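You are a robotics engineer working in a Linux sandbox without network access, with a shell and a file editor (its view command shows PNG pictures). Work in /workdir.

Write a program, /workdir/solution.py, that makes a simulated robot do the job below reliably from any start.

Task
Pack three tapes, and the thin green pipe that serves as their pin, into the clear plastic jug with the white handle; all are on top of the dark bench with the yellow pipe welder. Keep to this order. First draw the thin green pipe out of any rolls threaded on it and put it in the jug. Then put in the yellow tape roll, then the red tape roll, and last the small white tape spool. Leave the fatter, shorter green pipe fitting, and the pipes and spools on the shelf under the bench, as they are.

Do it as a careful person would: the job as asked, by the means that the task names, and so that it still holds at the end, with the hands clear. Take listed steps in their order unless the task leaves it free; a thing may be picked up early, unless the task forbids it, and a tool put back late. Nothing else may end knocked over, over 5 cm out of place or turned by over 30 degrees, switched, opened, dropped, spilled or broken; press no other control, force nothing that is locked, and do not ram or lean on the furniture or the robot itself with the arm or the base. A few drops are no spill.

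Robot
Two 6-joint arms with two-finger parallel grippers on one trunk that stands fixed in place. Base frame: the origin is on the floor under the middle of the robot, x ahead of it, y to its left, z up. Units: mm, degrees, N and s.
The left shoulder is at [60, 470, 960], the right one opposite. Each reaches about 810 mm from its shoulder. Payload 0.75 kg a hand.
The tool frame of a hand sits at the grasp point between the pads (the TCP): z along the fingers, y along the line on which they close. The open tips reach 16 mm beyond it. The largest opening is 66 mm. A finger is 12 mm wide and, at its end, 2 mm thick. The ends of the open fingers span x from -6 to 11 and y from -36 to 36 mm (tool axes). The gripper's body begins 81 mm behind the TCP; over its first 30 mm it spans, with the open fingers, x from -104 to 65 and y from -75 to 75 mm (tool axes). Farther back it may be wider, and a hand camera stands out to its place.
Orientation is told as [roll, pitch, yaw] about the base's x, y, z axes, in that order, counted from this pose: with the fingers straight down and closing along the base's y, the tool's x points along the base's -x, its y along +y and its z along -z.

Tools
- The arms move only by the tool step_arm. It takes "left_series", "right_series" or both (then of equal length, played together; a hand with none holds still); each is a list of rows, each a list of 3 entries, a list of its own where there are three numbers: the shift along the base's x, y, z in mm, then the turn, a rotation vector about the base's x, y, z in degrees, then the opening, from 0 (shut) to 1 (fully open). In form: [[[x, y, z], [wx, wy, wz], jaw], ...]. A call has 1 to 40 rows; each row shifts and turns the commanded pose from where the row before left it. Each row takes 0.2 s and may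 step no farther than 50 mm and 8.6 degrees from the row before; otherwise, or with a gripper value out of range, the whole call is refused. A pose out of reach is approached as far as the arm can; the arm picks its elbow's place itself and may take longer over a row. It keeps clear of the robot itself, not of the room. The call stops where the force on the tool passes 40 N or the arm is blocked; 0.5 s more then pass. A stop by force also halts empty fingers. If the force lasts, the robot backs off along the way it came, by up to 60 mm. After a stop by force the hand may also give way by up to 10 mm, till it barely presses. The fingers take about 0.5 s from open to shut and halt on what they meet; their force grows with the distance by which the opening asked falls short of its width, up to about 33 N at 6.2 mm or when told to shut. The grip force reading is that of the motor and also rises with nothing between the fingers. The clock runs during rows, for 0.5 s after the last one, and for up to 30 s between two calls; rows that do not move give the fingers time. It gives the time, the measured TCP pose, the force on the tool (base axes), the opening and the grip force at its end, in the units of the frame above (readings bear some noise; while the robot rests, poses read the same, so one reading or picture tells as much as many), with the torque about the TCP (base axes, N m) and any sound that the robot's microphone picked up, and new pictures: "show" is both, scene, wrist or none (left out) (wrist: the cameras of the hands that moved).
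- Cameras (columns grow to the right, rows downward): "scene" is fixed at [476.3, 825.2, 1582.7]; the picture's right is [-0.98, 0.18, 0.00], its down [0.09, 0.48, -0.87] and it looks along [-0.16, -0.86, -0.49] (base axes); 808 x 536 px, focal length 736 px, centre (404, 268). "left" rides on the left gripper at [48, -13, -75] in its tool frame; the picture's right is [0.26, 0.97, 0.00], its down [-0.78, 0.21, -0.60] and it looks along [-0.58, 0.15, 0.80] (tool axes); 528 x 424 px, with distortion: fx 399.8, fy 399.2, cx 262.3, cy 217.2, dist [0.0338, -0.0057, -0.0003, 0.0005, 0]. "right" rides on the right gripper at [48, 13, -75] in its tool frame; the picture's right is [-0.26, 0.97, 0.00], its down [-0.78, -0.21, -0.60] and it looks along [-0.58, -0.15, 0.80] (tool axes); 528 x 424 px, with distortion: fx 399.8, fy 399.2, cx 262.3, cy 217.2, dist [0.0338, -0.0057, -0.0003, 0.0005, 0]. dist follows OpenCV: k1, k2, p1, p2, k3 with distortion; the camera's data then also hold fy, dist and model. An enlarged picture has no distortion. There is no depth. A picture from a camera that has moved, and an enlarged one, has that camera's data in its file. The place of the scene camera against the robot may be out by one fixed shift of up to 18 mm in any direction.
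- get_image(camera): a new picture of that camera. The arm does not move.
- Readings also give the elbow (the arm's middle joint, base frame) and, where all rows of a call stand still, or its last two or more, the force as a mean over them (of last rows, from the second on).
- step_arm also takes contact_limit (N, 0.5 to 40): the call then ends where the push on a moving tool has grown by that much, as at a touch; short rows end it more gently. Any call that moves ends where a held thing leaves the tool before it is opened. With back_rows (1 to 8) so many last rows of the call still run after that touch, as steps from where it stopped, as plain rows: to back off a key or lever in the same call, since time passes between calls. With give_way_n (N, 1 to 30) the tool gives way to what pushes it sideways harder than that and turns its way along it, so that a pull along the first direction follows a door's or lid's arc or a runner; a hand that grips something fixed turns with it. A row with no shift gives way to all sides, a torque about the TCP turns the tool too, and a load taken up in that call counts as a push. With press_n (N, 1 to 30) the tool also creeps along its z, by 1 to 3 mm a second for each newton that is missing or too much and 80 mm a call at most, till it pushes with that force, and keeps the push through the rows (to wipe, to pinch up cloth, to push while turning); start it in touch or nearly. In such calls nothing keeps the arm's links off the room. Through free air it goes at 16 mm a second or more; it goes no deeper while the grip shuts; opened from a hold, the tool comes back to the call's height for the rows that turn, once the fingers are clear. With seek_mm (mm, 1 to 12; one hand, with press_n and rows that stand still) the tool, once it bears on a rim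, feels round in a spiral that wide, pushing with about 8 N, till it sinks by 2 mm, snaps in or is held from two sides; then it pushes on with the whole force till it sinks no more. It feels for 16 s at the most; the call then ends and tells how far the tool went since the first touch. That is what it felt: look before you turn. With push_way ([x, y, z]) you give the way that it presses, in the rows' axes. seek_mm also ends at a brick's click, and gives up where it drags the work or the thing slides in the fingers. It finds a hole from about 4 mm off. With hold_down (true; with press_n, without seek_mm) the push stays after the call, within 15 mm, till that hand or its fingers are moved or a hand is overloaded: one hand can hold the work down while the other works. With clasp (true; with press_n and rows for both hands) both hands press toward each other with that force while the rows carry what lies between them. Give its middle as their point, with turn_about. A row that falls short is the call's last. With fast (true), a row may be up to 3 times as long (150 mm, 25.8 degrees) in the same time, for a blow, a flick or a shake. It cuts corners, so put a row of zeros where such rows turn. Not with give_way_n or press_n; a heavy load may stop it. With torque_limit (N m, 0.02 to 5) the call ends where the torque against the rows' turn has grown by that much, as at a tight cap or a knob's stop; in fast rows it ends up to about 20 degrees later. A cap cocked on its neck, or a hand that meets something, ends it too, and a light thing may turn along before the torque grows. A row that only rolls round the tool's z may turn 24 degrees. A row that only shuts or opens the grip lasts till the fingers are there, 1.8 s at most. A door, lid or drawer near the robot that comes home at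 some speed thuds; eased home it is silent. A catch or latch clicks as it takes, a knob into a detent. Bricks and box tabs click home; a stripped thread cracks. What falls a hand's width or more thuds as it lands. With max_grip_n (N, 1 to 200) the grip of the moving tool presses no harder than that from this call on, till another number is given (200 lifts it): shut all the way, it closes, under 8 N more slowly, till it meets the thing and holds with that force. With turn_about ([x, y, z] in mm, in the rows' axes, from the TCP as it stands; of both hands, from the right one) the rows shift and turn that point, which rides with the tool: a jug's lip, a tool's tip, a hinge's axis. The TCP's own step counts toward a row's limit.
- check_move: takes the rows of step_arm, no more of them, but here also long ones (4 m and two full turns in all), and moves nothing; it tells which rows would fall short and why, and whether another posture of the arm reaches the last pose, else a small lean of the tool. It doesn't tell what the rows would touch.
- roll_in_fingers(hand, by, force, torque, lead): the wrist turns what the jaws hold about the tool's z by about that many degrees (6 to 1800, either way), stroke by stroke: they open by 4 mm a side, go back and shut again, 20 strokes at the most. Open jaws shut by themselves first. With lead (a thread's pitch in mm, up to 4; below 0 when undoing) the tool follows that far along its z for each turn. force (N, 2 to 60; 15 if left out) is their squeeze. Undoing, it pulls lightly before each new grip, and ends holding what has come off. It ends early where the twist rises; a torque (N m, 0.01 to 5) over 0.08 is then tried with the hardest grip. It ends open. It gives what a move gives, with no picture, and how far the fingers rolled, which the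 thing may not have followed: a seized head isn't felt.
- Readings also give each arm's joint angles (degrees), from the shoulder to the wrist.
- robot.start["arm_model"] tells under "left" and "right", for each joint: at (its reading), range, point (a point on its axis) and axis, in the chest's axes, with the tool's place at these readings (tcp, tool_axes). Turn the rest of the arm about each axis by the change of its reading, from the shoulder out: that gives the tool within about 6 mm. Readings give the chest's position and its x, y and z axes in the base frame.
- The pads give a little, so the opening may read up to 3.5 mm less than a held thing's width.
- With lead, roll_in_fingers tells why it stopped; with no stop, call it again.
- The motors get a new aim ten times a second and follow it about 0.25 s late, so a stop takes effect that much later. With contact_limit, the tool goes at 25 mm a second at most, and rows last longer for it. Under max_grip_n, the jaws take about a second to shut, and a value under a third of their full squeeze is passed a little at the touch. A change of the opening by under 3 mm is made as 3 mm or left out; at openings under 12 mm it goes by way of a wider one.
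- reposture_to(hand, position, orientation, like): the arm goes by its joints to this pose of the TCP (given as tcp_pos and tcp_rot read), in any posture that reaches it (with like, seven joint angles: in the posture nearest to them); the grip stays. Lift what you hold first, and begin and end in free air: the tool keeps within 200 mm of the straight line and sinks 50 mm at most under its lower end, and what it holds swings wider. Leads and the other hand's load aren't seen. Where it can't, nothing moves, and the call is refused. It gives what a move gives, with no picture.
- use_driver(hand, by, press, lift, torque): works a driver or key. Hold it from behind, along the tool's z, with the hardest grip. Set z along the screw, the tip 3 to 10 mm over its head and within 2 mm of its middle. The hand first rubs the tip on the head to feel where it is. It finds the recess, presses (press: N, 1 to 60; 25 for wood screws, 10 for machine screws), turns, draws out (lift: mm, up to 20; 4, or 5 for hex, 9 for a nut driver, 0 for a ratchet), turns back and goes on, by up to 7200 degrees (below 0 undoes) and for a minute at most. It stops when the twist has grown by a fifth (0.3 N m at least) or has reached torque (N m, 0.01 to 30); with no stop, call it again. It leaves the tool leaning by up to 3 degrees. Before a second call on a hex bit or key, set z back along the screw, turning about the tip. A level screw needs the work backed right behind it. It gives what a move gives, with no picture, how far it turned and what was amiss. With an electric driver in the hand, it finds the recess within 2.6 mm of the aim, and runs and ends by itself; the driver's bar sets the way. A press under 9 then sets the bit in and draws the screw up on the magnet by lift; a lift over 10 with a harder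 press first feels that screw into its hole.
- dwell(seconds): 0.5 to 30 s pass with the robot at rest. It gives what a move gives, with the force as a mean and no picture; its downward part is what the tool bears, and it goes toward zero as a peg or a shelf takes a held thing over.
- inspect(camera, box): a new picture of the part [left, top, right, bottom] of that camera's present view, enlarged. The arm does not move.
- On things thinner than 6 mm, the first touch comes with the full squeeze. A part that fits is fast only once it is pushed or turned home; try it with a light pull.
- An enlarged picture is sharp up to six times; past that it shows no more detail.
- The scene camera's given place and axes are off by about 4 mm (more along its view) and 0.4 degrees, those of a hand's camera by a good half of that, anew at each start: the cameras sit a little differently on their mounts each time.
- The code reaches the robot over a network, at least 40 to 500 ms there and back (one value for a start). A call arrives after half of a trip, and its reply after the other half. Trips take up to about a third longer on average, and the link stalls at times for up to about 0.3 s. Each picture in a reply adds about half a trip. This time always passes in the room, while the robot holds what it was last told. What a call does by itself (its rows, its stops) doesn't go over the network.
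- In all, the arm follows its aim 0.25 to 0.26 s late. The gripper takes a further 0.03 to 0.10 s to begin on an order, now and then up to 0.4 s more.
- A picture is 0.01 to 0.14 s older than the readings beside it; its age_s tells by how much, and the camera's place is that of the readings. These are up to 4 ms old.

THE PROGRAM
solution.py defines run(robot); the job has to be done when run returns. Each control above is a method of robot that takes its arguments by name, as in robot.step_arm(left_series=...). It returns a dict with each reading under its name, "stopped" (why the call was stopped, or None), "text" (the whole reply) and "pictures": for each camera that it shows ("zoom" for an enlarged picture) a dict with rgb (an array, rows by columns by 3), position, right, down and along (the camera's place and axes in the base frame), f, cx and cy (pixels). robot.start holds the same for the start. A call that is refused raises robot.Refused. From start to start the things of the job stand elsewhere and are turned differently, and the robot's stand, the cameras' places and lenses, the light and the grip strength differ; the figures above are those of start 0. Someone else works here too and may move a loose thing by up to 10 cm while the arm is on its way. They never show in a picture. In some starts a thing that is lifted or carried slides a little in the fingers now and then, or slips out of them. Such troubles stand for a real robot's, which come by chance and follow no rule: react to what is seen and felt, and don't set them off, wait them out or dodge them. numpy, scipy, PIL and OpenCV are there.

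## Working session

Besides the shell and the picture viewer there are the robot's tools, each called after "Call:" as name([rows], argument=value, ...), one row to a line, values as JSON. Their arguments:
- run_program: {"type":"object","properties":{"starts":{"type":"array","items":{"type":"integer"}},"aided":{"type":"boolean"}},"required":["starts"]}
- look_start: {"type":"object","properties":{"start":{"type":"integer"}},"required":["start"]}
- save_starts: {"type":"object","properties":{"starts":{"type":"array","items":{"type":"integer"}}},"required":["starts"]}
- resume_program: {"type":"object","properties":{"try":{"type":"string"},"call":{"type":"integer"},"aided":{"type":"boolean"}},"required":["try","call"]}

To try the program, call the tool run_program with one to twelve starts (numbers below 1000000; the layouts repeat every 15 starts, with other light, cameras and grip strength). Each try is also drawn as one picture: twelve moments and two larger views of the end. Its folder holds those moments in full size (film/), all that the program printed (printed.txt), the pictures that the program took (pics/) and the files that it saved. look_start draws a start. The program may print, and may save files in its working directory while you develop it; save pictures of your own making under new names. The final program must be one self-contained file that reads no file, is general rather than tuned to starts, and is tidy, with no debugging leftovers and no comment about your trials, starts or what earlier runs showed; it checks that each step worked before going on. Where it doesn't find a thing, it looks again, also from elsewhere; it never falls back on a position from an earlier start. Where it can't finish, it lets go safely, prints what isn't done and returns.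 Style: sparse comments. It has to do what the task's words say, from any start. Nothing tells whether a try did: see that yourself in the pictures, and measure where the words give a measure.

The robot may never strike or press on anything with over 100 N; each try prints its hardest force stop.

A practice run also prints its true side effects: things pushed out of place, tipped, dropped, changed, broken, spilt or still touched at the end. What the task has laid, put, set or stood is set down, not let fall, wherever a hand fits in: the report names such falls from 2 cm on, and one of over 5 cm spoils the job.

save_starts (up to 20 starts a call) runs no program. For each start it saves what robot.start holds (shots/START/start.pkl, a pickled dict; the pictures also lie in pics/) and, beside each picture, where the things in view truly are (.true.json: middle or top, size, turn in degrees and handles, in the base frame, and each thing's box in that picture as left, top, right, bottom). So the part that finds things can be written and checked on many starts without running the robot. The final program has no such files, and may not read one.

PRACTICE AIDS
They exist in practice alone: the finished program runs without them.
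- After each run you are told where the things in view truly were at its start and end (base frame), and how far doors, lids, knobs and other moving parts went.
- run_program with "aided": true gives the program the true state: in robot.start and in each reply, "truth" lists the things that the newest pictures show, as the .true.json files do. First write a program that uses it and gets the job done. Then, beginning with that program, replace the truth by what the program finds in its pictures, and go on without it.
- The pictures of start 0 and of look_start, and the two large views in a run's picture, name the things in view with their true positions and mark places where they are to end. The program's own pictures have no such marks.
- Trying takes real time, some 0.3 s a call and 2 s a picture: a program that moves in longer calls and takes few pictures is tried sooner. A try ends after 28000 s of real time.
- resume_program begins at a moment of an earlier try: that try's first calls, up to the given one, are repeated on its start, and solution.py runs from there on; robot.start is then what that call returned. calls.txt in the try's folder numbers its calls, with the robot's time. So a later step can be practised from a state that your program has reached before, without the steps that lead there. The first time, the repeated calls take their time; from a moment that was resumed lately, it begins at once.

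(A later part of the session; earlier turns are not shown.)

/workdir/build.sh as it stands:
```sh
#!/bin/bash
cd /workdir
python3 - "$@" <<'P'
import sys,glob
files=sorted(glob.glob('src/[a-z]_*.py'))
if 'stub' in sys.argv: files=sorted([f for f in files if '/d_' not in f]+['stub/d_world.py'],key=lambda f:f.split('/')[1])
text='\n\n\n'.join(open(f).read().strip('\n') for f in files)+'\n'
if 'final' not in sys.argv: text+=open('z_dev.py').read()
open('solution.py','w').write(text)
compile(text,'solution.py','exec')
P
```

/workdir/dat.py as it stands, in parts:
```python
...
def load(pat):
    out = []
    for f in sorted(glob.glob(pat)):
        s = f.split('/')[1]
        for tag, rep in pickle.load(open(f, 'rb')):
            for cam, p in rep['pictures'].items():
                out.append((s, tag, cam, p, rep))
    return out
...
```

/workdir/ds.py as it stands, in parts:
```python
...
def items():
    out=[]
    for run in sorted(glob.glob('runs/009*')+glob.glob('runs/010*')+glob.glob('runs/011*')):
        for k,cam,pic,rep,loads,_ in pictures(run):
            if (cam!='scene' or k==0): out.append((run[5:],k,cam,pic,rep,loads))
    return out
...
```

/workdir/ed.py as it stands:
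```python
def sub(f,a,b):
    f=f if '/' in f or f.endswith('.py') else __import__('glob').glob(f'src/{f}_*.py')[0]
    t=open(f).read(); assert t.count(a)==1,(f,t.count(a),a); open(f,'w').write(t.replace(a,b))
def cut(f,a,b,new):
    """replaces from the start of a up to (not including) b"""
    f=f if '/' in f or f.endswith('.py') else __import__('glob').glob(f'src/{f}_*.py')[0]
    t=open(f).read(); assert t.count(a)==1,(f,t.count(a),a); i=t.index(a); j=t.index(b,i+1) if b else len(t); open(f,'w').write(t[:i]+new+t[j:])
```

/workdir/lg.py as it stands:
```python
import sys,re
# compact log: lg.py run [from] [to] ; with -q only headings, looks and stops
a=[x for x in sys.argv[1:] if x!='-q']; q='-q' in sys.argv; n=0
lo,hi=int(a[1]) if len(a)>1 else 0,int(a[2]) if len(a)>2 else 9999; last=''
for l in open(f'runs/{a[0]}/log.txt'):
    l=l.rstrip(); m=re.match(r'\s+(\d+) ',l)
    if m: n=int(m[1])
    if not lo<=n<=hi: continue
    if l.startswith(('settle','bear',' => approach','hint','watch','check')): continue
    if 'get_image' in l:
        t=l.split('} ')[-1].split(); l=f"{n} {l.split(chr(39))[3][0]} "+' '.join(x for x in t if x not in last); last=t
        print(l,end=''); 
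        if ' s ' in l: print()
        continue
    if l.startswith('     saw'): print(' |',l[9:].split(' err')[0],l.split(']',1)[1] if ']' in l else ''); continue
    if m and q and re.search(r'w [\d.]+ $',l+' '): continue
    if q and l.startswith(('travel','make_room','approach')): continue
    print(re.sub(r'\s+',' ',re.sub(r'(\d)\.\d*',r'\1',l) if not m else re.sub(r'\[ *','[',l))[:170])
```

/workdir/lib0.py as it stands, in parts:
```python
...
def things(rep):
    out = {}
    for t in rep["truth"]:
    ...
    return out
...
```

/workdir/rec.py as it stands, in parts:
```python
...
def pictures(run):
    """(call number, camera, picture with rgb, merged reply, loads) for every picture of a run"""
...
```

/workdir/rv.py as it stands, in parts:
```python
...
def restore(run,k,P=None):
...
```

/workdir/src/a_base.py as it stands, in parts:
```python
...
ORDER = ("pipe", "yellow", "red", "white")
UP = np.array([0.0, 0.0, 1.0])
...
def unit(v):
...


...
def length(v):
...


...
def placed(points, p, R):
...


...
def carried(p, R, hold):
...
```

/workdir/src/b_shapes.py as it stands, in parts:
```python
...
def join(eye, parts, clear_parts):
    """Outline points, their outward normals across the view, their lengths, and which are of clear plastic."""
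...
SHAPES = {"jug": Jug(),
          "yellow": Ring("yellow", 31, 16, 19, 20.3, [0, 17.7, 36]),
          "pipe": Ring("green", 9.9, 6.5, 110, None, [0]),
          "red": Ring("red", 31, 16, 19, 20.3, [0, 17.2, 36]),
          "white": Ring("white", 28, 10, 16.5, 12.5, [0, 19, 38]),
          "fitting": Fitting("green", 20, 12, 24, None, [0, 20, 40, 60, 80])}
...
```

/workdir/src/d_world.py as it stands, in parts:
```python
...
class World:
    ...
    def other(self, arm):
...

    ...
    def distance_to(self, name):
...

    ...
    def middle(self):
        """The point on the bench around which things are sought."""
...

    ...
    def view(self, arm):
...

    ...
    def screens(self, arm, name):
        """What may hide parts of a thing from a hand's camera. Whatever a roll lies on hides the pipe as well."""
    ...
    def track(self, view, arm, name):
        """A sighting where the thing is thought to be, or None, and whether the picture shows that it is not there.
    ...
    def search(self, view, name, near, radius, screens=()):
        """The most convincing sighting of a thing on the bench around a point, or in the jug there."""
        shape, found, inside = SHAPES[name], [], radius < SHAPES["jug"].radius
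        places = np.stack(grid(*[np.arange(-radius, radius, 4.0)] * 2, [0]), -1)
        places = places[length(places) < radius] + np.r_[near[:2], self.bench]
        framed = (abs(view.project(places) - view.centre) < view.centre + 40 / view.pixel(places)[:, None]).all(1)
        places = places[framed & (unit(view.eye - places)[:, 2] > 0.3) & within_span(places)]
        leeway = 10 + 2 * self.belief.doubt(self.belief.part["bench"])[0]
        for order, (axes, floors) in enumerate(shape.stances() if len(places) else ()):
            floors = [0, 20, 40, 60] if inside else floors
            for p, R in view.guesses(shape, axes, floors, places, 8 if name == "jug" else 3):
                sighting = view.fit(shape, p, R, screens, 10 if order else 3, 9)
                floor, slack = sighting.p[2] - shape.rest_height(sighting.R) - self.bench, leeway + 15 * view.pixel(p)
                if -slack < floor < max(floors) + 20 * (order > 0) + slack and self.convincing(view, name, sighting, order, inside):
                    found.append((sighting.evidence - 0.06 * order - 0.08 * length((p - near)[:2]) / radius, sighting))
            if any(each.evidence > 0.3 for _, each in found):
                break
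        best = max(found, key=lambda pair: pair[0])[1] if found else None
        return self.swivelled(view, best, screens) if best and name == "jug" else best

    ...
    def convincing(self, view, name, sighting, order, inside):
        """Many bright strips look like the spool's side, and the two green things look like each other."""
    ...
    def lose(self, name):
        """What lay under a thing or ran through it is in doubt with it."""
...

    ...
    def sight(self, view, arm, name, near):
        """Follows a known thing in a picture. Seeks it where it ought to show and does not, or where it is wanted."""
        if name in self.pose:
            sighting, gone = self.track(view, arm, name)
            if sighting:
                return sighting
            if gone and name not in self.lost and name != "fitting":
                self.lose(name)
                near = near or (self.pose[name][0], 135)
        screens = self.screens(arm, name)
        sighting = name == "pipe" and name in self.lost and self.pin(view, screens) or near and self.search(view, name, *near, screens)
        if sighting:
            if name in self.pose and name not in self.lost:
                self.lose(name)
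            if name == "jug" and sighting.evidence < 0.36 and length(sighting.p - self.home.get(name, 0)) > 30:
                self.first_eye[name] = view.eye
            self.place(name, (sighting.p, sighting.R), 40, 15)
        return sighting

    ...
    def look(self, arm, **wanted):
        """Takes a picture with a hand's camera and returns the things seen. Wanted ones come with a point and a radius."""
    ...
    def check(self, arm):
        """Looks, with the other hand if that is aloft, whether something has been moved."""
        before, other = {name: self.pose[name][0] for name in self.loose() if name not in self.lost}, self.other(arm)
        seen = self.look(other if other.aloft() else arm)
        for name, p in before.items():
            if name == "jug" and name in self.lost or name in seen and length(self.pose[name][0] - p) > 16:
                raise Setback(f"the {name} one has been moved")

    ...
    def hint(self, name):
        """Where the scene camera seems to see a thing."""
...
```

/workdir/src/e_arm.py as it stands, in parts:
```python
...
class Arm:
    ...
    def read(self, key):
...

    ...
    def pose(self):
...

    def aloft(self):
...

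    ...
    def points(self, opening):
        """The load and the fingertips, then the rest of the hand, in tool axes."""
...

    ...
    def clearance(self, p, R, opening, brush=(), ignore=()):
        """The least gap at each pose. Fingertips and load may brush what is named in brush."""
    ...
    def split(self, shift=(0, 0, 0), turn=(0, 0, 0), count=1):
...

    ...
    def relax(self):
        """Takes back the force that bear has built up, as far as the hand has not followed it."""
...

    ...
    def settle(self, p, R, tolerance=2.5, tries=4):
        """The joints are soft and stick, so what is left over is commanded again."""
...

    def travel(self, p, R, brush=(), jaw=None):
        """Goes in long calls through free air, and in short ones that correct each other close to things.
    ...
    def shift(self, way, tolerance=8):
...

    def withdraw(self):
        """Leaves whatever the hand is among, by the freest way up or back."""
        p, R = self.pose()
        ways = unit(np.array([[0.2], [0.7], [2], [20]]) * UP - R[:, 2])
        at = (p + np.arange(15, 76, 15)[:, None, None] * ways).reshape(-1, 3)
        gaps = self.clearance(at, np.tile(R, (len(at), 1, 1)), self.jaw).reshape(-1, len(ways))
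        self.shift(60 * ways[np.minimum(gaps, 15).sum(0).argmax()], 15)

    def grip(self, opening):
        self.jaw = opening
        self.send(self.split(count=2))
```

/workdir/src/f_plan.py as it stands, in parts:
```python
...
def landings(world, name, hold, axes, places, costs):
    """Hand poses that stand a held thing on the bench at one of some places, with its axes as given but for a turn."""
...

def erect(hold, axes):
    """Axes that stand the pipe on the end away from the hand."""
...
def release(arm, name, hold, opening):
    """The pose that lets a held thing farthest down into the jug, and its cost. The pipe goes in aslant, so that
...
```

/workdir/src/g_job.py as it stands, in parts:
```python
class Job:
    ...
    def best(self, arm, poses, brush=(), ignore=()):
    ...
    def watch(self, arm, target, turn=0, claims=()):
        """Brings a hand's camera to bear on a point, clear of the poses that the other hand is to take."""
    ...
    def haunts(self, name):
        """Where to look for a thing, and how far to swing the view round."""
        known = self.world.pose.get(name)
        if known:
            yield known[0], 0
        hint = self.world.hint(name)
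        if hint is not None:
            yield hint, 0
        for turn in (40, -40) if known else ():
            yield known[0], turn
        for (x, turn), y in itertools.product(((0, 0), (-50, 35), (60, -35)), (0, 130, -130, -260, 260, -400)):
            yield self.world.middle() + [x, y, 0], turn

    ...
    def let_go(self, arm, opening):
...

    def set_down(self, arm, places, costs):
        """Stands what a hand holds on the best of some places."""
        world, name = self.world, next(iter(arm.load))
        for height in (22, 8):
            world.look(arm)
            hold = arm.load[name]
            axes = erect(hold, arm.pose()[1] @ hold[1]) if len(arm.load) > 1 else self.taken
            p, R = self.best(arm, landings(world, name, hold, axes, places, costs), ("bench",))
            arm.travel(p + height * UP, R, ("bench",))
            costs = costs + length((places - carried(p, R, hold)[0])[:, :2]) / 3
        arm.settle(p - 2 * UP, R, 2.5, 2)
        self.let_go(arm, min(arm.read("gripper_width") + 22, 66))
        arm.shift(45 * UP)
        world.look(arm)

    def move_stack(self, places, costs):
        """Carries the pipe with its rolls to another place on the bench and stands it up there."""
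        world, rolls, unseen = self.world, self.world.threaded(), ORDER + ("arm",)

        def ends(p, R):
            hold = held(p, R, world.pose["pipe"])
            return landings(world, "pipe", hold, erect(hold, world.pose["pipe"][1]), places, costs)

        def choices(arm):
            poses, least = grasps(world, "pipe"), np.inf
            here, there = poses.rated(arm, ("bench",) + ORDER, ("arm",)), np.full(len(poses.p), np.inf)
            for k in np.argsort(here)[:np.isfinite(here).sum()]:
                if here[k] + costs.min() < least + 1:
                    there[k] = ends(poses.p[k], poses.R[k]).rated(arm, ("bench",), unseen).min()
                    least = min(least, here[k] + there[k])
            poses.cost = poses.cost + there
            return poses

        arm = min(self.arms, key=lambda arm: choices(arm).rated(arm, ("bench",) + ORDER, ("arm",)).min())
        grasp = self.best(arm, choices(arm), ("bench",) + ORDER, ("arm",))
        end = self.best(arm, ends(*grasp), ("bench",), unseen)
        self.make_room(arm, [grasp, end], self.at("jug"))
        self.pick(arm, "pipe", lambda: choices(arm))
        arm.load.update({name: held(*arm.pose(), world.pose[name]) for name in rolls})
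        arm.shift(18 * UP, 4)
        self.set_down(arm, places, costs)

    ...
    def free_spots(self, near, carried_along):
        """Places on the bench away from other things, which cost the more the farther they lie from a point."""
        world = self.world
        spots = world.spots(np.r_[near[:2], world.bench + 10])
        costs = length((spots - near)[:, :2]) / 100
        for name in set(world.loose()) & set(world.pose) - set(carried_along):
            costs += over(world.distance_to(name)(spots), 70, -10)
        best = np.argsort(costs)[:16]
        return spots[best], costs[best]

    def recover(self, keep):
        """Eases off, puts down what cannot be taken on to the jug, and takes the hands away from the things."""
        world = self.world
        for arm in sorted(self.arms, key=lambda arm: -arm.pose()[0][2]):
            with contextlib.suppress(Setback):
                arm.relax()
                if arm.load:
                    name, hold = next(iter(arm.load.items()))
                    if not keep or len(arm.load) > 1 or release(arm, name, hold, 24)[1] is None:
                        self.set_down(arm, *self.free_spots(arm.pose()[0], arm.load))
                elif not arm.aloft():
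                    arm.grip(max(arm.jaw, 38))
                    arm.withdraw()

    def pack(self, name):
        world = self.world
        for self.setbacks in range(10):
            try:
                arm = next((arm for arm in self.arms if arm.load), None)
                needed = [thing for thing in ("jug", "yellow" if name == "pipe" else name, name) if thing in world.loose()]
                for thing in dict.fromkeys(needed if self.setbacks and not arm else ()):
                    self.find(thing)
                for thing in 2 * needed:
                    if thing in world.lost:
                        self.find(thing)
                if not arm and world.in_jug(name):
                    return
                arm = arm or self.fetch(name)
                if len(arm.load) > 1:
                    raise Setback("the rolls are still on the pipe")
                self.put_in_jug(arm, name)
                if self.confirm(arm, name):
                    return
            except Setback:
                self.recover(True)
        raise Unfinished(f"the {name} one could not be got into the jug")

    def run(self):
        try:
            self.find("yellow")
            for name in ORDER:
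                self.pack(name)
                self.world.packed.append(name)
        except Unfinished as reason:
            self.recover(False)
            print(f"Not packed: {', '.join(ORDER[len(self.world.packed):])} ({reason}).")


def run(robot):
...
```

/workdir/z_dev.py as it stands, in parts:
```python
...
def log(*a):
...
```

```bash
cd /workdir && grep -c "588.0" src/e_arm.py; grep -c "def hidden" src/f_plan.py; grep -c "hidden(arm" src/g_job.py; cat > tmp/ck.py <<'EOF'
# re-runs the recorded check looks with the jug wanted
import sys; sys.path.insert(0,'/workdir')
from rv import *
import re
for run in sys.argv[1:]:
    run='runs/'+run; P=pictures(run); lines=open(run+'/log.txt').read().split('\n'); ks=[]
    for a,b in zip(lines,lines[1:]):
        if a.startswith('check') and 'get_image' in b: ks.append(int(b.split()[0]))
    out=[]
    for k in ks:
        w,cam,wanted,T=restore(run,k,P); arm=w.arms[cam]
        if 'jug' in w.lost: continue
        v=w.view(arm); s,gone=w.track(v,arm,'jug')
        if s: out.append(f'{k}+'); continue
        t=time.time(); p=w.pose['jug'][0]; s=w.search(v,'jug',p,135,w.screens(arm,'jug'))
        true=T['jug'][0] if 'jug' in T else p*np.nan
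        out.append(f"{k}{'G' if gone else '?'}[moved {length((true-p)[:2]):.0f}"+(f" found {length(s.p-p):.0f} err {length((s.p-true)[:2]):.0f} m{s.match:.2f} s{s.shown:.2f}" if s else '')+f" {time.time()-t:.1f}s]")
    print(run[5:],' '.join(out),flush=True)
EOF
(python tmp/ck.py 016_start44 016_start47 016_start49 016_start50 016_start55 016_start58 015_start31 > tmp/ck1.txt 2>&1 &) ; python tmp/ck.py 015_start32 015_start34 015_start35 015_start40 015_start41 015_start43 015_start44 > tmp/ck2.txt 2>&1; sleep 5; cat tmp/ck1.txt tmp/ck2.txt
```

```text
1
1
1
016_start44 9+ 11+ 34?[moved 67 found 71 err 6 m0.66 s1.00 2.9s] 38?[moved 73 1.8s] 47G[moved 79 1.5s] 65?[moved 5 found 2 err 5 m0.64 s0.52 2.2s] 69?[moved 5 found 2 err 4 m0.64 s0.50 2.9s] 79+ 123+ 125+ 148+ 150+ 175+ 177+ 180+
016_start47 12?[moved 9 1.5s] 15?[moved 8 1.5s] 24?[moved 12 found 312 err 307 m0.61 s1.00 1.8s] 71+ 73+ 102+ 105+ 138+ 141+
016_start49 14+
016_start50 12+ 33G[moved 97 1.4s] 44+ 47+ 99+ 102+ 129+ 133+ 157+ 159+ 162+
016_start55 10?[moved 28 1.3s] 13?[moved 28 1.3s] 22?[moved 15 1.5s] 66+ 69+ 95+ 97+ 99+ 126+ 128+ 130+
016_start58 10+ 12+ 43?[moved 3 1.6s] 45+ 47+ 49+ 100+ 102+ 130+ 133+ 159+ 162+
015_start31 10?[moved 6 1.4s] 13?[moved 5 1.5s] 70+ 74+ 101+ 104+ 132+ 134+ 137+
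015_start32 10?[moved 9 1.4s] 13?[moved 9 1.5s] 22?[moved 8 1.6s] 62+ 83+ 85+ 91?[moved 4 1.7s] 96?[moved 2 1.7s] 150+ 153+ 179+ 182+ 212+ 215+
015_start34 19+ 22+ 46+ 48+ 50+ 52+ 56?[moved 5 1.4s] 105+ 109?[moved 5 1.5s] 154+ 156+ 160+ 220+ 223+ 250+ 252+ 280+ 282+ 285+
015_start35 13+ 34?[moved 7 1.3s] 39?[moved 7 1.4s] 48?[moved 6 found 51 err 50 m0.51 s0.67 2.4s] 86+ 90+ 140+ 142+ 147?[moved 12 1.7s] 157+ 191+ 196+ 205+ 247G[moved 10 found 5 err 6 m0.67 s0.85 1.9s] 249+ 253+ 298+ 303+ 312+ 368+ 370+ 395+ 399+ 426+ 428+ 431+
015_start40 45?[moved 8 1.5s] 56?[moved 5 1.4s] 59?[moved 5 1.5s] 74?[moved 4 1.4s] 78?[moved 4 1.4s] 87?[moved 4 1.4s] 134+ 136+ 139+ 167?[moved 3 1.4s] 170+ 195?[moved 3 found 119 err 116 m0.52 s0.53 1.9s] 197?[moved 3 found 122 err 118 m0.52 s0.46 1.8s] 199?[moved 3 found 138 err 134 m0.58 s0.46 2.0s]
015_start41 9?[moved 13 1.4s] 13?[moved 13 1.2s] 22?[moved 13 1.4s] 71+ 74+ 97+ 99+ 101+ 125+ 127+ 130+
015_start43 13+ 46?[moved 1 1.4s] 48+ 50+ 53+ 61+ 108+ 110+ 140+ 143+ 168+ 171+ 174+
015_start44 10+ 12+ 34?[moved 9 1.3s] 38?[moved 9 1.3s] 64?[moved 8 1.3s] 66?[moved 8 1.4s] 84?[moved 6 1.4s] 88?[moved 6 1.4s] 113?[moved 7 1.3s] 115?[moved 7 1.4s] 119?[moved 7 1.4s] 179?[moved 8 1.4s] 181?[moved 8 1.4s] 185?[moved 8 1.3s] 222+ 233+
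```

```bash
cd /workdir && cat > tmp/e2.py <<'EOF'
import sys; sys.path.insert(0,'/workdir')
from ed import *
sub('d','''                if -slack < floor < max(floors) + 20 * (order > 0) + slack and self.convincing(view, name, sighting, order, inside):
''','''                near_enough = length((sighting.p - near)[:2]) < radius + 30 and -slack < floor < max(floors) + 20 * (order > 0) + slack
                if near_enough and self.convincing(view, name, sighting, order, inside):
''')
sub('d','''        if sighting:
            if name in self.pose and name not in self.lost:
                self.lose(name)
            if name == "jug" and''','''        if sighting and name not in self.lost:
            if sighting.evidence < 0.22:
                return None
            self.lose(name)
        if sighting:
            if name == "jug" and''')
sub('d','''        seen = self.look(other if other.aloft() else arm)
''','''        seen = self.look(other if other.aloft() else arm, **{name: (before[name], 135) for name in {"jug"} & set(before)})
''')
cut('e','    def withdraw(self):','    def grip(','''    def withdraw(self):
        """Leaves whatever the hand is among, by the freest way up or back, and the jug straight up."""
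        (p, R), world = self.pose(), self.world
        tips = placed(self.points(self.jaw)[0], p, R)
        if "jug" in world.pose and world.distance_to("jug")(tips).min() < -8:
            return self.shift((world.bench + SHAPES["jug"].height + 25 - tips[:, 2].min()) * UP, 15)
        ways = unit(np.array([[0.2], [0.7], [2], [20]]) * UP - R[:, 2])
        at = (p + np.arange(15, 76, 15)[:, None, None] * ways).reshape(-1, 3)
        gaps = self.clearance(at, np.tile(R, (len(at), 1, 1)), self.jaw).reshape(-1, len(ways))
        self.shift(60 * ways[np.minimum(gaps, 15).sum(0).argmax()], 15)

''')
cut('g','    def set_down(','    def move_stack(','''    def set_down(self, arm, places, costs):
        """Stands what a hand holds on the best of some places."""
        world, name = self.world, next(iter(arm.load))

        def landing(costs):
            world.look(arm)
            hold = arm.load[name]
            axes = erect(hold, arm.pose()[1] @ hold[1]) if len(arm.load) > 1 else self.taken
            return self.best(arm, landings(world, name, hold, axes, places, costs), ("bench",))

        p, R = landing(costs)
        arm.travel(p + 22 * UP, R, ("bench",))
        with contextlib.suppress(Setback):
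            p, R = landing(costs + length((places - carried(p, R, arm.load[name])[0])[:, :2]) / 3)
        arm.travel(p + 8 * UP, R, ("bench",))
        arm.settle(p - 2 * UP, R, 2.5, 2)
        self.let_go(arm, min(arm.read("gripper_width") + 22, 66))
        arm.shift(45 * UP)
        world.look(arm)

''')
sub('g','best = np.argsort(costs)[:16]','best = np.argsort(costs)[:36]')
cut('g','    def recover(','    def pack(','''    def recover(self, keep):
        """Eases off, puts down what cannot be taken on to the jug, and takes the hands away from the things."""
        for arm in sorted(self.arms, key=lambda arm: -arm.pose()[0][2]):
            with contextlib.suppress(Setback):
                arm.relax()
                if not arm.aloft():
                    arm.grip(arm.jaw if arm.load else max(arm.jaw, 38))
                    arm.withdraw()
            with contextlib.suppress(Setback):
                loads = list(arm.load.items())
                if len(loads) > 1 or loads and (not keep or release(arm, *loads[0], 24)[1] is None):
                    self.set_down(arm, *self.free_spots(arm.pose()[0], arm.load))

    def finish(self):
        """Lets down what is still held and takes both hands clear."""
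        for arm in self.arms:
            with contextlib.suppress(Setback):
                if arm.load:
                    arm.shift((self.world.bench - placed(arm.points(arm.jaw)[0], *arm.pose())[:, 2].min()) * UP, 3)
            with contextlib.suppress(Setback):
                if arm.load:
                    self.let_go(arm, 66)
                    arm.withdraw()
                self.watch(arm, self.at("jug") if "jug" in self.world.pose else self.world.middle())

''')
sub('g','''            print(f"Not packed: {', '.join(ORDER[len(self.world.packed):])} ({reason}).")
''','''            print(f"Not packed: {', '.join(ORDER[len(self.world.packed):])} ({reason}).")
        self.finish()
''')
sub('g','''        hint = self.world.hint(name)
        if hint is not None:
            yield hint, 0
''','''        for place in (self.world.hint(name), self.world.home.get(name)):
            if place is not None and not (known and length(place - known[0]) < 30):
                yield place, 0
''')
EOF
python tmp/e2.py && ./build.sh && (python tp.py 0 1 2 3 4 5 6 7 > tmp/a.txt &) ; python tp.py 8 9 10 11 12 13 14; sleep 8; cat tmp/a.txt
```

```text
8: r 4.5 fork(-22,66) gap [24. 25.] reach 687 pull(120,35)
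9: r 4.1 fork(-45,58) gap [50. 34.] reach 687 pull(105,45)
10: r 4.0 fork(-90,58) gap [24. 29.] reach 665 pull(75,45)
11: r 3.4 fork(-75,58) gap [41. 43.] reach 731 pull(75,45)
12: r 3.0 fork(-75,58) gap [28. 40.] reach 713 pull(60,45)
13: l inf fork(0,58) gap [-18.   5.] reach 537 pull(0,15) | (-44,300)10.4 (-44,280)10.8 (-44,320)11.1 (-44,260)11.2 -> l 3.9 fork(38,66) gap [27. 27.] reach 731 pull(-105,35)
14: r 11.0 fork(-22,74) gap [12. 15.] reach 737 pull(105,35) | (-29,-20)7.2 (-29,0)7.3 (-29,20)7.5 (-29,-40)7.7 -> r 5.0 fork(-30,74) gap [22. 33.] reach 737 pull(90,35)
0: r 4.7 fork(-45,66) gap [36. 42.] reach 753 pull(90,35)
1: r 4.1 fork(-45,58) gap [50. 60.] reach 687 pull(105,45)
2: r 4.0 fork(-30,66) gap [35. 38.] reach 711 pull(105,35)
3: r 4.4 fork(-30,66) gap [25. 21.] reach 711 pull(105,35)
4: l inf fork(0,58) gap [ 9. 26.] reach 467 pull(0,15) | (1,360)10.8 (1,340)10.8 (1,300)11.0 (1,320)11.2 -> l 4.0 fork(38,66) gap [34. 34.] reach 737 pull(-105,35)
5: r 30.1 fork(-22,74) gap [5. 5.] reach 737 pull(105,35) | (-44,-20)7.0 (-44,0)7.2 (-44,-40)7.3 (-29,-20)7.6 -> r 4.7 fork(-30,66) gap [28. 28.] reach 731 pull(105,35)
6: r 4.7 fork(-15,74) gap [22. 43.] reach 664 pull(105,35)
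7: r 3.7 fork(-60,58) gap [43. 46.] reach 739 pull(90,45)
```

Call:
run_program(starts=[44,49,60,61,63,66,67,68,69,71,72,74], aided=true)

```text
start 44: the program ran to its end; ended at 227 s after 181 calls; force stops 0; side effects: none; picture: runs/017_start44/film.png
truly, at the start (base frame, mm): short water pipe middle [488.0, -140.0, 915.0], turned -90.0 degrees; plastic jug middle [467.0, 50.0, 935.0], turned 81.0 degrees; insulating tape middle [490.0, -140.0, 904.0], turned 90.0 degrees; insulating tape middle [490.0, -140.0, 885.0], turned 90.0 degrees; thread tape middle [488.0, -140.0, 868.0], turned 90.0 degrees; pipe socket fitting middle [538.0, -300.0, 908.0], turned -90.0 degrees
truly, at the end (base frame, mm): short water pipe middle [467.0, 24.0, 905.0], turned 169.0 degrees; plastic jug middle [466.0, 51.0, 935.0], turned 80.0 degrees; insulating tape middle [447.0, 46.0, 894.0], turned 44.0 degrees; insulating tape middle [442.0, 30.0, 928.0], turned 92.0 degrees; thread tape middle [472.0, 6.0, 945.0], turned 90.0 degrees; pipe socket fitting middle [538.0, -300.0, 908.0], turned -90.0 degrees; pipe welder switch middle [600.0, 75.0, 903.0], turned to -0.0 degrees (shut 0.0, open 50.0); pipe welder middle [658.0, -50.0, 906.0], turned -90.0 degrees
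truly, parts that move: pipe welder switch turns from 0 (shut) to 50 (open) degrees: -0 at the start, -0 to -0 on the way, -0 at the end

start 49: the program ran to its end; ended at 302 s after 203 calls; force stops 1, the hardest at 40 N; side effects: none; picture: runs/017_start49/film.png
truly, at the start (base frame, mm): short water pipe middle [438.0, -190.0, 915.0], turned -90.0 degrees; plastic jug middle [437.0, -55.0, 935.0], turned 94.0 degrees; insulating tape middle [440.0, -190.0, 904.0], turned 90.0 degrees; insulating tape middle [440.0, -190.0, 885.0], turned 90.0 degrees; thread tape middle [438.0, -190.0, 868.0], turned 90.0 degrees; pipe socket fitting middle [488.0, -350.0, 908.0], turned -90.0 degrees; plumbing rag middle [412.0, -549.0, 869.0], its own corners [[411.0, -498.0, 861.0], [408.0, -504.0, 862.0], [387.0, -514.0, 861.0], [375.0, -507.0, 861.0]], 28% lying open
truly, at the end (base frame, mm): short water pipe middle [427.0, -110.0, 919.0], turned 93.0 degrees; plastic jug middle [438.0, -55.0, 935.0], turned 94.0 degrees; insulating tape middle [420.0, -76.0, 895.0], turned 53.0 degrees; insulating tape middle [452.0, -74.0, 895.0], turned 68.0 degrees; thread tape middle [462.0, -65.0, 931.0], turned 100.0 degrees; pipe socket fitting middle [488.0, -350.0, 908.0], turned -90.0 degrees; pipe welder switch middle [550.0, 25.0, 903.0], turned to -0.0 degrees (shut 0.0, open 50.0); pipe welder middle [608.0, -100.0, 906.0], turned -90.0 degrees; plumbing rag middle [412.0, -549.0, 869.0], its own corners [[411.0, -498.0, 861.0], [408.0, -504.0, 862.0], [387.0, -514.0, 861.0], [375.0, -507.0, 861.0]], 28% lying open
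truly, parts that move: pipe welder switch turns from 0 (shut) to 50 (open) degrees: -0 at the start, -0 to -0 on the way, -0 at the end

start 60: the program ran to its end; ended at 256 s after 172 calls; force stops 0; side effects: none; picture: runs/017_start60/film.png
truly, at the start (base frame, mm): short water pipe middle [438.0, -190.0, 915.0], turned -90.0 degrees; plastic jug middle [447.0, 54.0, 935.0], turned -93.0 degrees; insulating tape middle [440.0, -190.0, 904.0], turned 90.0 degrees; insulating tape middle [440.0, -190.0, 885.0], turned 90.0 degrees; thread tape middle [438.0, -190.0, 868.0], turned 90.0 degrees; pipe socket fitting middle [488.0, -350.0, 908.0], turned -90.0 degrees
truly, at the end (base frame, mm): short water pipe middle [448.0, 82.0, 904.0], turned -82.0 degrees; plastic jug middle [448.0, 54.0, 935.0], turned -93.0 degrees; insulating tape middle [431.0, 74.0, 873.0], turned 80.0 degrees; insulating tape middle [462.0, 52.0, 896.0], turned -179.0 degrees; thread tape middle [461.0, 102.0, 892.0], turned 118.0 degrees; pipe welder switch middle [550.0, 25.0, 903.0], turned to -0.0 degrees (shut 0.0, open 50.0); pipe welder middle [608.0, -100.0, 906.0], turned -90.0 degrees; pipe socket fitting middle [488.0, -350.0, 908.0], turned -90.0 degrees
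truly, parts that move: pipe welder switch turns from 0 (shut) to 50 (open) degrees: -0 at the start, -0 to -0 on the way, -0 at the end

start 61: the program ran to its end; ended at 267 s after 160 calls; force stops 0; side effects: none; picture: runs/017_start61/film.png
truly, at the start (base frame, mm): short water pipe middle [388.0, -140.0, 915.0], turned -90.0 degrees; plastic jug middle [382.0, 140.0, 935.0], turned 48.0 degrees; insulating tape middle [390.0, -140.0, 904.0], turned 90.0 degrees; insulating tape middle [390.0, -140.0, 885.0], turned 90.0 degrees; thread tape middle [388.0, -140.0, 868.0], turned 90.0 degrees; pipe socket fitting middle [438.0, -300.0, 908.0], turned -90.0 degrees; plumbing rag middle [362.0, -499.0, 869.0], its own corners [[361.0, -448.0, 861.0], [358.0, -454.0, 862.0], [337.0, -464.0, 861.0], [325.0, -457.0, 861.0]], 28% lying open
truly, at the end (base frame, mm): short water pipe middle [412.0, 71.0, 903.0], turned -97.0 degrees; plastic jug middle [427.0, 86.0, 935.0], turned 51.0 degrees; insulating tape middle [388.0, 57.0, 894.0], turned 115.0 degrees; insulating tape middle [433.0, 91.0, 895.0], turned 135.0 degrees; thread tape middle [431.0, 53.0, 916.0], turned -155.0 degrees; pipe welder switch middle [500.0, 75.0, 903.0], turned to -0.0 degrees (shut 0.0, open 50.0); pipe welder middle [558.0, -50.0, 906.0], turned -90.0 degrees
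truly, parts that move: pipe welder switch turns from 0 (shut) to 50 (open) degrees: -0 at the start, -0 to -0 on the way, -0 at the end

start 63: the program ran to its end; ended at 228 s after 165 calls; force stops 0; side effects: none; picture: runs/017_start63/film.png
truly, at the start (base frame, mm): short water pipe middle [438.0, -140.0, 915.0], turned -90.0 degrees; plastic jug middle [407.0, 80.0, 935.0], turned 82.0 degrees; insulating tape middle [440.0, -140.0, 904.0], turned 90.0 degrees; insulating tape middle [440.0, -140.0, 885.0], turned 90.0 degrees; thread tape middle [438.0, -140.0, 868.0], turned 90.0 degrees; pipe socket fitting middle [488.0, -300.0, 908.0], turned -90.0 degrees
truly, at the end (base frame, mm): short water pipe middle [373.0, 86.0, 919.0], turned 147.0 degrees; plastic jug middle [408.0, 81.0, 935.0], turned 82.0 degrees; insulating tape middle [422.0, 64.0, 873.0], turned 115.0 degrees; insulating tape middle [414.0, 77.0, 892.0], turned 81.0 degrees; thread tape middle [412.0, 53.0, 910.0], turned 88.0 degrees; pipe socket fitting middle [488.0, -300.0, 908.0], turned -90.0 degrees; pipe welder switch middle [550.0, 75.0, 903.0], turned to -0.0 degrees (shut 0.0, open 50.0); pipe welder middle [608.0, -50.0, 906.0], turned -90.0 degrees
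truly, parts that move: pipe welder switch turns from 0 (shut) to 50 (open) degrees: -0 at the start, -0 to -0 on the way, -0 at the end

start 66: the program ran to its end; ended at 233 s after 185 calls; force stops 2, the hardest at 40 N; side effects: none; picture: runs/017_start66/film.png
truly, at the start (base frame, mm): short water pipe middle [338.0, -140.0, 915.0], turned -90.0 degrees; plastic jug middle [335.0, 30.0, 935.0], turned 144.0 degrees; insulating tape middle [340.0, -140.0, 904.0], turned 90.0 degrees; insulating tape middle [340.0, -140.0, 885.0], turned 90.0 degrees; thread tape middle [338.0, -140.0, 868.0], turned 90.0 degrees; pipe socket fitting middle [388.0, -300.0, 908.0], turned -90.0 degrees; plumbing rag middle [312.0, -499.0, 869.0], its own corners [[311.0, -448.0, 861.0], [308.0, -454.0, 862.0], [287.0, -464.0, 861.0], [275.0, -457.0, 861.0]], 28% lying open; tile wedges drawer middle [633.0, -300.0, 1400.0], slid to 0.0 (shut 0.0, open 179.0); hose seals drawer middle [633.0, -100.0, 1400.0], slid to 0.0 (shut 0.0, open 179.0)
truly, at the end (base frame, mm): short water pipe middle [351.0, 17.0, 903.0], turned 170.0 degrees; plastic jug middle [334.0, 31.0, 935.0], turned 144.0 degrees; insulating tape middle [336.0, 31.0, 912.0], turned 92.0 degrees; insulating tape middle [339.0, 37.0, 934.0], turned 112.0 degrees; thread tape middle [377.0, 31.0, 942.0], turned 95.0 degrees; pipe socket fitting middle [388.0, -300.0, 908.0], turned -90.0 degrees; pipe welder switch middle [450.0, 75.0, 903.0], turned to -0.0 degrees (shut 0.0, open 50.0); pipe welder middle [508.0, -50.0, 906.0], turned -90.0 degrees; hose seals drawer middle [633.0, -100.0, 1400.0], slid to 0.0 (shut 0.0, open 179.0); tile wedges drawer middle [633.0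, -300.0, 1400.0], slid to 0.0 (shut 0.0, open 179.0)
truly, parts that move: tile wedges drawer slides from 0 (shut) to 179 (open) mm: 0 at the start, 0 to 0 on the way, 0 at the end; hose seals drawer slides from 0 (shut) to 179 (open) mm: 0 at the start, 0 to 0 on the way, 0 at the end; pipe welder switch turns from 0 (shut) to 50 (open) degrees: -0 at the start, -0 to -0 on the way, -0 at the end; test pump lever turns from 0 (shut) to 26 (open) degrees: -0 at the start, -0 to -0 on the way, -0 at the end

start 67: the program ran to its end; ended at 227 s after 162 calls; force stops 0; side effects: none; picture: runs/017_start67/film.png
truly, at the start (base frame, mm): short water pipe middle [489.0, -140.0, 915.0], turned -90.0 degrees; plastic jug middle [483.0, 160.0, 935.0], turned 66.0 degrees; insulating tape middle [490.0, -140.0, 904.0], turned 90.0 degrees; insulating tape middle [490.0, -140.0, 885.0], turned 90.0 degrees; thread tape middle [488.0, -140.0, 868.0], turned 90.0 degrees; pipe socket fitting middle [538.0, -300.0, 908.0], turned -90.0 degrees
truly, at the end (base frame, mm): short water pipe middle [476.0, 146.0, 904.0], turned -104.0 degrees; plastic jug middle [483.0, 159.0, 935.0], turned 67.0 degrees; insulating tape middle [472.0, 117.0, 895.0], turned 144.0 degrees; insulating tape middle [495.0, 160.0, 895.0], turned 142.0 degrees; thread tape middle [461.0, 123.0, 930.0], turned 105.0 degrees; pipe welder switch middle [600.0, 75.0, 903.0], turned to -0.0 degrees (shut 0.0, open 50.0); pipe socket fitting middle [538.0, -300.0, 908.0], turned -90.0 degrees; pipe welder middle [658.0, -50.0, 906.0], turned -90.0 degrees
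truly, parts that move: pipe welder switch turns from 0 (shut) to 50 (open) degrees: -0 at the start, -0 to -0 on the way, -0 at the end

start 68: the program ran to its end; ended at 212 s after 160 calls; force stops 0; side effects: none; picture: runs/017_start68/film.png
truly, at the start (base frame, mm): short water pipe middle [389.0, -140.0, 915.0], turned -90.0 degrees; plastic jug middle [370.0, 59.0, 935.0], turned 95.0 degrees; insulating tape middle [390.0, -140.0, 904.0], turned 90.0 degrees; insulating tape middle [390.0, -140.0, 885.0], turned 90.0 degrees; thread tape middle [388.0, -140.0, 868.0], turned 90.0 degrees; pipe socket fitting middle [438.0, -300.0, 908.0], turned -90.0 degrees; pipe welder middle [558.0, -50.0, 906.0], turned -90.0 degrees; pipe welder switch middle [500.0, 75.0, 903.0], turned to -0.0 degrees (shut 0.0, open 50.0); plumbing rag middle [362.0, -498.0, 869.0], its own corners [[361.0, -448.0, 861.0], [358.0, -454.0, 862.0], [337.0, -464.0, 861.0], [326.0, -457.0, 861.0]], 28% lying open
truly, at the end (base frame, mm): short water pipe middle [368.0, 34.0, 904.0], turned -127.0 degrees; plastic jug middle [372.0, 58.0, 935.0], turned 95.0 degrees; insulating tape middle [390.0, 54.0, 895.0], turned 116.0 degrees; insulating tape middle [375.0, 16.0, 913.0], turned 113.0 degrees; thread tape middle [398.0, 57.0, 918.0], turned 111.0 degrees; pipe socket fitting middle [438.0, -300.0, 908.0], turned -90.0 degrees; pipe welder switch middle [500.0, 75.0, 903.0], turned to -0.0 degrees (shut 0.0, open 50.0); pipe welder middle [558.0, -50.0, 906.0], turned -90.0 degrees
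truly, parts that move: pipe welder switch turns from 0 (shut) to 50 (open) degrees: -0 at the start, -0 to -0 on the way, -0 at the end

start 69: the program ran to its end; ended at 311 s after 244 calls; force stops 4, the hardest at 40 N; side effects: none; picture: runs/017_start69/film.png
truly, at the start (base frame, mm): short water pipe middle [388.0, -140.0, 915.0], turned -90.0 degrees; plastic jug middle [377.0, 113.0, 935.0], turned 56.0 degrees; insulating tape middle [390.0, -140.0, 904.0], turned 90.0 degrees; insulating tape middle [390.0, -140.0, 885.0], turned 90.0 degrees; thread tape middle [388.0, -140.0, 868.0], turned 90.0 degrees; pipe socket fitting middle [438.0, -300.0, 908.0], turned -90.0 degrees; plumbing rag middle [362.0, -499.0, 869.0], its own corners [[361.0, -448.0, 861.0], [358.0, -454.0, 862.0], [337.0, -464.0, 861.0], [325.0, -457.0, 861.0]], 28% lying open
truly, at the end (base frame, mm): short water pipe middle [367.0, 93.0, 904.0], turned -68.0 degrees; plastic jug middle [379.0, 112.0, 935.0], turned 57.0 degrees; insulating tape middle [369.0, 119.0, 894.0], turned 162.0 degrees; insulating tape middle [367.0, 66.0, 894.0], turned 179.0 degrees; thread tape middle [400.0, 93.0, 918.0], turned 122.0 degrees; pipe socket fitting middle [438.0, -300.0, 908.0], turned -90.0 degrees; pipe welder switch middle [500.0, 75.0, 903.0], turned to -0.0 degrees (shut 0.0, open 50.0); pipe welder middle [558.0, -50.0, 906.0], turned -90.0 degrees
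truly, parts that move: pipe welder switch turns from 0 (shut) to 50 (open) degrees: -0 at the start, -0 to -0 on the way, -0 at the end; tile wedges drawer slides from 0 (shut) to 179 (open) mm: 0 at the start, 0 to 0 on the way, 0 at the end; hose seals drawer slides from 0 (shut) to 179 (open) mm: 0 at the start, 0 to 0 on the way, 0 at the end

start 71: the program ran to its end; ended at 195 s after 157 calls; force stops 0; side effects: none; picture: runs/017_start71/film.png
truly, at the start (base frame, mm): short water pipe middle [388.0, -190.0, 915.0], turned -90.0 degrees; plastic jug middle [405.0, 96.0, 935.0], turned -77.0 degrees; insulating tape middle [390.0, -190.0, 904.0], turned 90.0 degrees; insulating tape middle [390.0, -190.0, 885.0], turned 90.0 degrees; thread tape middle [388.0, -190.0, 868.0], turned 90.0 degrees; pipe socket fitting middle [438.0, -350.0, 908.0], turned -90.0 degrees; pipe welder middle [558.0, -100.0, 906.0], turned -90.0 degrees
truly, at the end (base frame, mm): short water pipe middle [439.0, 116.0, 919.0], turned -26.0 degrees; plastic jug middle [405.0, 97.0, 935.0], turned -77.0 degrees; insulating tape middle [400.0, 121.0, 873.0], turned 123.0 degrees; insulating tape middle [399.0, 136.0, 892.0], turned 106.0 degrees; thread tape middle [404.0, 127.0, 910.0], turned 44.0 degrees; pipe welder switch middle [500.0, 25.0, 903.0], turned to -0.0 degrees (shut 0.0, open 50.0); pipe welder middle [558.0, -100.0, 906.0], turned -90.0 degrees; pipe socket fitting middle [438.0, -350.0, 908.0], turned -90.0 degrees
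truly, parts that move: pipe welder switch turns from 0 (shut) to 50 (open) degrees: -0 at the start, -0 to -0 on the way, -0 at the end; hose seals drawer slides from 0 (shut) to 179 (open) mm: 0 at the start, 0 to 0 on the way, 0 at the end

start 72: the program ran to its end; ended at 232 s after 170 calls; force stops 0; side effects: none; picture: runs/017_start72/film.png
truly, at the start (base frame, mm): short water pipe middle [439.0, -140.0, 915.0], turned -90.0 degrees; plastic jug middle [427.0, 169.0, 935.0], turned -3.0 degrees; insulating tape middle [440.0, -140.0, 904.0], turned 90.0 degrees; insulating tape middle [440.0, -140.0, 885.0], turned 90.0 degrees; thread tape middle [438.0, -140.0, 868.0], turned 90.0 degrees; pipe socket fitting middle [488.0, -300.0, 908.0], turned -90.0 degrees
truly, at the end (base frame, mm): short water pipe middle [407.0, 169.0, 903.0], turned -57.0 degrees; plastic jug middle [428.0, 168.0, 935.0], turned -1.0 degrees; insulating tape middle [380.0, 164.0, 895.0], turned 107.0 degrees; insulating tape middle [436.0, 174.0, 895.0], turned 98.0 degrees; thread tape middle [413.0, 137.0, 918.0], turned 39.0 degrees; pipe welder switch middle [550.0, 75.0, 903.0], turned to -0.0 degrees (shut 0.0, open 50.0); pipe welder middle [608.0, -50.0, 906.0], turned -90.0 degrees; pipe socket fitting middle [488.0, -300.0, 908.0], turned -90.0 degrees
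truly, parts that move: pipe welder switch turns from 0 (shut) to 50 (open) degrees: -0 at the start, -0 to -0 on the way, -0 at the end

start 74: the program ran to its end; ended at 229 s after 187 calls; force stops 0; side effects: none; picture: runs/017_start74/film.png
truly, at the start (base frame, mm): short water pipe middle [488.0, -140.0, 915.0], turned -90.0 degrees; plastic jug middle [467.0, 50.0, 935.0], turned 81.0 degrees; insulating tape middle [490.0, -140.0, 904.0], turned 90.0 degrees; insulating tape middle [490.0, -140.0, 885.0], turned 90.0 degrees; thread tape middle [488.0, -140.0, 868.0], turned 90.0 degrees; pipe socket fitting middle [538.0, -300.0, 908.0], turned -90.0 degrees
truly, at the end (base frame, mm): short water pipe middle [480.0, 47.0, 918.0], turned -137.0 degrees; plastic jug middle [467.0, 49.0, 935.0], turned 81.0 degrees; insulating tape middle [455.0, 41.0, 894.0], turned 61.0 degrees; insulating tape middle [475.0, 6.0, 895.0], turned 14.0 degrees; thread tape middle [440.0, 31.0, 928.0], turned 145.0 degrees; pipe socket fitting middle [538.0, -300.0, 908.0], turned -90.0 degrees; pipe welder switch middle [600.0, 75.0, 903.0], turned to -0.0 degrees (shut 0.0, open 50.0); pipe welder middle [658.0, -50.0, 906.0], turned -90.0 degrees
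truly, parts that move: pipe welder switch turns from 0 (shut) to 50 (open) degrees: -0 at the start, -0 to -0 on the way, -0 at the end; tile wedges drawer slides from 0 (shut) to 179 (open) mm: 0 at the start, 0 to 0 on the way, 0 at the end; hose seals drawer slides from 0 (shut) to 179 (open) mm: 0 at the start, 0 to 0 on the way, 0 at the end
```

```bash
cd /workdir && python sm.py 017
```

```text
start44 find yellow@0 find jug@3 move_stack@7 pull5 p+ R y+ R r+ R w+ cpu 41 calls 181
start49 find yellow@0 find jug@3 move_stack@9 
    [71] bear stopped in row 2 (left hand): the force on the tool passed its limit at 40 N (the readings are from after the stop pull1 p+ L y+ L r+OUT find jug@161 find red@162 L w+ cpu 43 calls 203
start60 find yellow@0 find jug@3 
    [12] check the jug one has been moved find jug@12 find yellow@15 find pipe@17 pull7 p+ R y+ R r+ R w+ cpu 40 calls 172
start61 find yellow@0 find jug@3 pull0 p+ R y+ R r+ R w+ cpu 42 calls 160
start63 find yellow@0 find jug@3 pull0 p+ R y+ R r+ R w+ cpu 30 calls 165
start66 find yellow@0 find jug@3 
    [11] check the jug one has been moved find jug@11 find yellow@15 find pipe@17 
    [62] bear stopped in row 2 (right hand): the force on the tool passed its limit at 40 N (the readings are from after the sto pull18 p+ R y+ R r+ R w+ cpu 41 calls 185
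start67 find yellow@0 find jug@3 pull0 p+ R 
    [91] put_in_jug the yellow one has stayed on a finger y+ R r+ R w+ cpu 36 calls 162
start68 find yellow@0 find jug@3 pull9 p+ R y+ R r+ R w? cpu 34 calls 160
start69 find yellow@0 find jug@3 
    [53] bear stopped in row 2 (right hand): the force on the tool passed its limit at 40 N (the readings are from after the sto pull19 
    [75] pull the pull was stopped again and again 
    [78] draw_pipe the pull was stopped again and again find jug@82 find yellow@86 find pipe@89 pull5 p+ R y+ R r+ R w? cpu 52 calls 244
start71 find yellow@0 find jug@3 pull0 p+ R y+ R r+ R w+ cpu 32 calls 157
start72 find yellow@0 find jug@3 pull0 p+ R y+ R r+ R w+ cpu 38 calls 170
start74 find yellow@0 find jug@3 move_stack@7 pull9 p+ R y+ R r+ R w+ cpu 41 calls 187
```

```bash
cd /workdir && cat sm.py | head -30; for s in 60 66; do python lg.py 017_start$s 0 17 -q | cut -c1-180; done; python lg.py 017_start67 80 95 | cut -c1-180
```

```text
# one summary per run: setbacks, moved things, pull, end state, jug match
import sys,glob,re,pickle,numpy as np
for f in sorted(glob.glob(f'runs/{sys.argv[1]}*/log.txt')):
    L=open(f).read().split('\n'); n=0; out=[]; last=''; pulls=0; inpull=False
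    for l in L:
        m=re.match(r'\s+(\d+) ',l)
        if m: n=int(m[1])
        if l.startswith('SETBACK') and not last.startswith('SETBACK'): out.append(f'\n    [{n}] '+l[11:130])
        if l.startswith('Traceback'): out.append('\n    CRASH '+' '.join(L[-5:-2])[-300:])
        if l.startswith(('find','move_stack')): out.append(f"{l[:l.index('[')-1] if '[' in l else l}@{n}")
        if l.startswith('pull'): inpull=True; pulls=0
        if inpull and l.startswith('bear') and '-0. -0.' not in l: pulls+=1
        if inpull and l.startswith(('settle','SETBACK')): inpull=False; out.append(f'pull{pulls}')
        if l.startswith(' => packer'): out.append(l.split()[-1][0].upper())
        if l.startswith('confirm'): conf=l.split()[-1][0]; ok=False
        if l.startswith('     saw') and 'conf' in dir() and re.search(rf' {conf}\d',l.split('lost')[0]): ok=True
        if l.startswith(' => confirm'): out.append(conf+('+' if ok else '?')+('' if 'True' in l else 'OUT'))
        last=l
    print(f.split('/')[1][4:],' '.join(out),L[-2])
find yellow
1 s P438,-190,915/0 J447,54,935/0 T440,-190,904/0 T440,-190,885/0 W438,-190,868/0
 => hint [ 442 -195 927]
3 r  | y436,-190,902/0* p441,-185,906/0 r436,-191,884/0* w435,-190,866/0* lost fj b852 
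pack pipe
find jug
4 s 
 => hint [457 72 951]
6 l  | j457,64,938/1* lost fj b852 
9 l  | j462,64,939/0 lost f b864 
team
 => team (right 4)
draw_pipe right left
12 r  | j445,66,937/0 y438,-195,905/0* p437,-194,916/0 r438,-195,885/0* lost f b862 
SETBACK in check the jug one has been moved
SETBACK in travel the jug one has been moved
SETBACK in approach the jug one has been moved
SETBACK in draw_pipe the jug one has been moved
recover True
find jug
15 l  | j444,68,936/0 lost f b861 
find yellow
17 r  | y437,-194,904/0 p438,-192,913/0 r437,-194,885/0 w436,-193,867/0 lost f b859 
find pipe
find yellow
1 s P338,-140,915/0 J335,30,935/0 T340,-140,904/0 T340,-140,885/0 W338,-140,868/0
 => hint [ 340 -142 918 ]
3 r  | y347,-156,902/1* p351,-149,906/0 r347,-156,883/0* w346,-156,865/0* lost fj b852 
pack pipe
find jug
4 s 
 => hint [348 9 956]
6 l  | y347,-152,899/0* p346,-151,912/0 j356,14,932/0 lost f b858 
team
 => team (right 4)
draw_pipe right left
11 r  | y346,-151,902/0 p345,-150,913/0 lost fj b858 
SETBACK in check the jug one has been moved
SETBACK in travel the jug one has been moved
SETBACK in approach the jug one has been moved
SETBACK in draw_pipe the jug one has been moved
recover True
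find jug
15 l  | y345,-149,902/0 p344,-148,913/0 j355,12,933/0 lost f b858 
find yellow
17 r  | y346,-149,902/0 p345,-148,913/0 w345,-150,867/0 f391,-309,935/0* lost  b858 
find pipe
 80 r 121.8 10 [-43.2 93.9 28.9] -> [476.5 112.6 1105.8] [-1.4 -65.5 58.1] F [2. 2. 5.] w 13.4
 81 r 123.1 2 [-1.9 -4.2 -34.7] -> [472.5 110.2 1066.6] [0.4 -59.8 56.9] F [5. 7. 6.] w 13.4
 82 r 124.0 1 [5.1 0.3 15.3] -> [476.1 108.9 1072.8] [-1.3 -60.5 57.7] F [-16. -22. -7.] w 13.4
83 l P475,144,904/54 J483,159,935/0 T461,128,1064/50 T493,-139,885/0 W491,-139,868/0 | j471,142,937/0 lost f b862 
84 r T462,128,1066/50 | y458,130,1067/50* lost f b862  y[-1.8 22.4 10.7]/8
 85 r 126.7 3 [-2.9 -4.2 -14.6] -> [477.4 107.4 1040.5] [-1.3 -59.8 57. ] F [19. 24. 4.] w 13.4
let_go right 23
 86 r 128.0 2 [0. 0. 0.] -> [477.4 107.3 1037.5] [-1.3 -59.8 57. ] F [20. 26. 4.] w 23.5
 87 r 129.2 2 [0. 0. 0.] -> [477.2 107.3 1037.7] [-1.3 -59.8 57. ] F [18. 24. 3.] w 23.5
 88 r 130.7 4 [3.1 4.3 20. ] -> [477.6 108.5 1083.5] [-1.9 -61.2 57.7] F [-20. -26. -10.] w 23.5
 89 r 132.0 3 [0.1 0.1 25. ] -> [478. 109.7 1106.6] [-1.9 -62.6 57.8] F [-18. -24. -10.] w 23.5
90 r T471,130,1084/60 | y460,131,1101/52* lost fy b862  y[10.4 17.7 21.7]/6
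 91 r 134.1 2 [0. 0. 0.] -> [478.1 109.8 1106.7] [-1.9 -62.6 57.7] F [-4. -6. -1.] w 13.2
SETBACK in put_in_jug the yellow one has stayed on a finger
recover True
put_in_jug right yellow
92 r T468,134,1093/54 | y468,133,1087/62* lost fy b862  y[ 1.9 22.5 18.9]/7
make_room right (([ 469 105 1078] R(56,59)) ([ 469 105 1043] R(56,59))) [471 142 937]
travel right [ 469 105 1078] R(56,59)
 93 r 136.6 3 [-9.1 -10.7 -0.4] -> [473.3 103.5 1078.1] [-1.2 -59.6 57.1] F [21. 30. 6.] w 13.2
 94 r 137.5 1 [-1.1 -0.1 -0.1] -> [471. 104. 1078.8] [-0.5 -60.3 57. ] F [20. 29. 6.] w 13.2
95 l T460,128,1065/52 | j471,142,937/0 lost fy b862 
```

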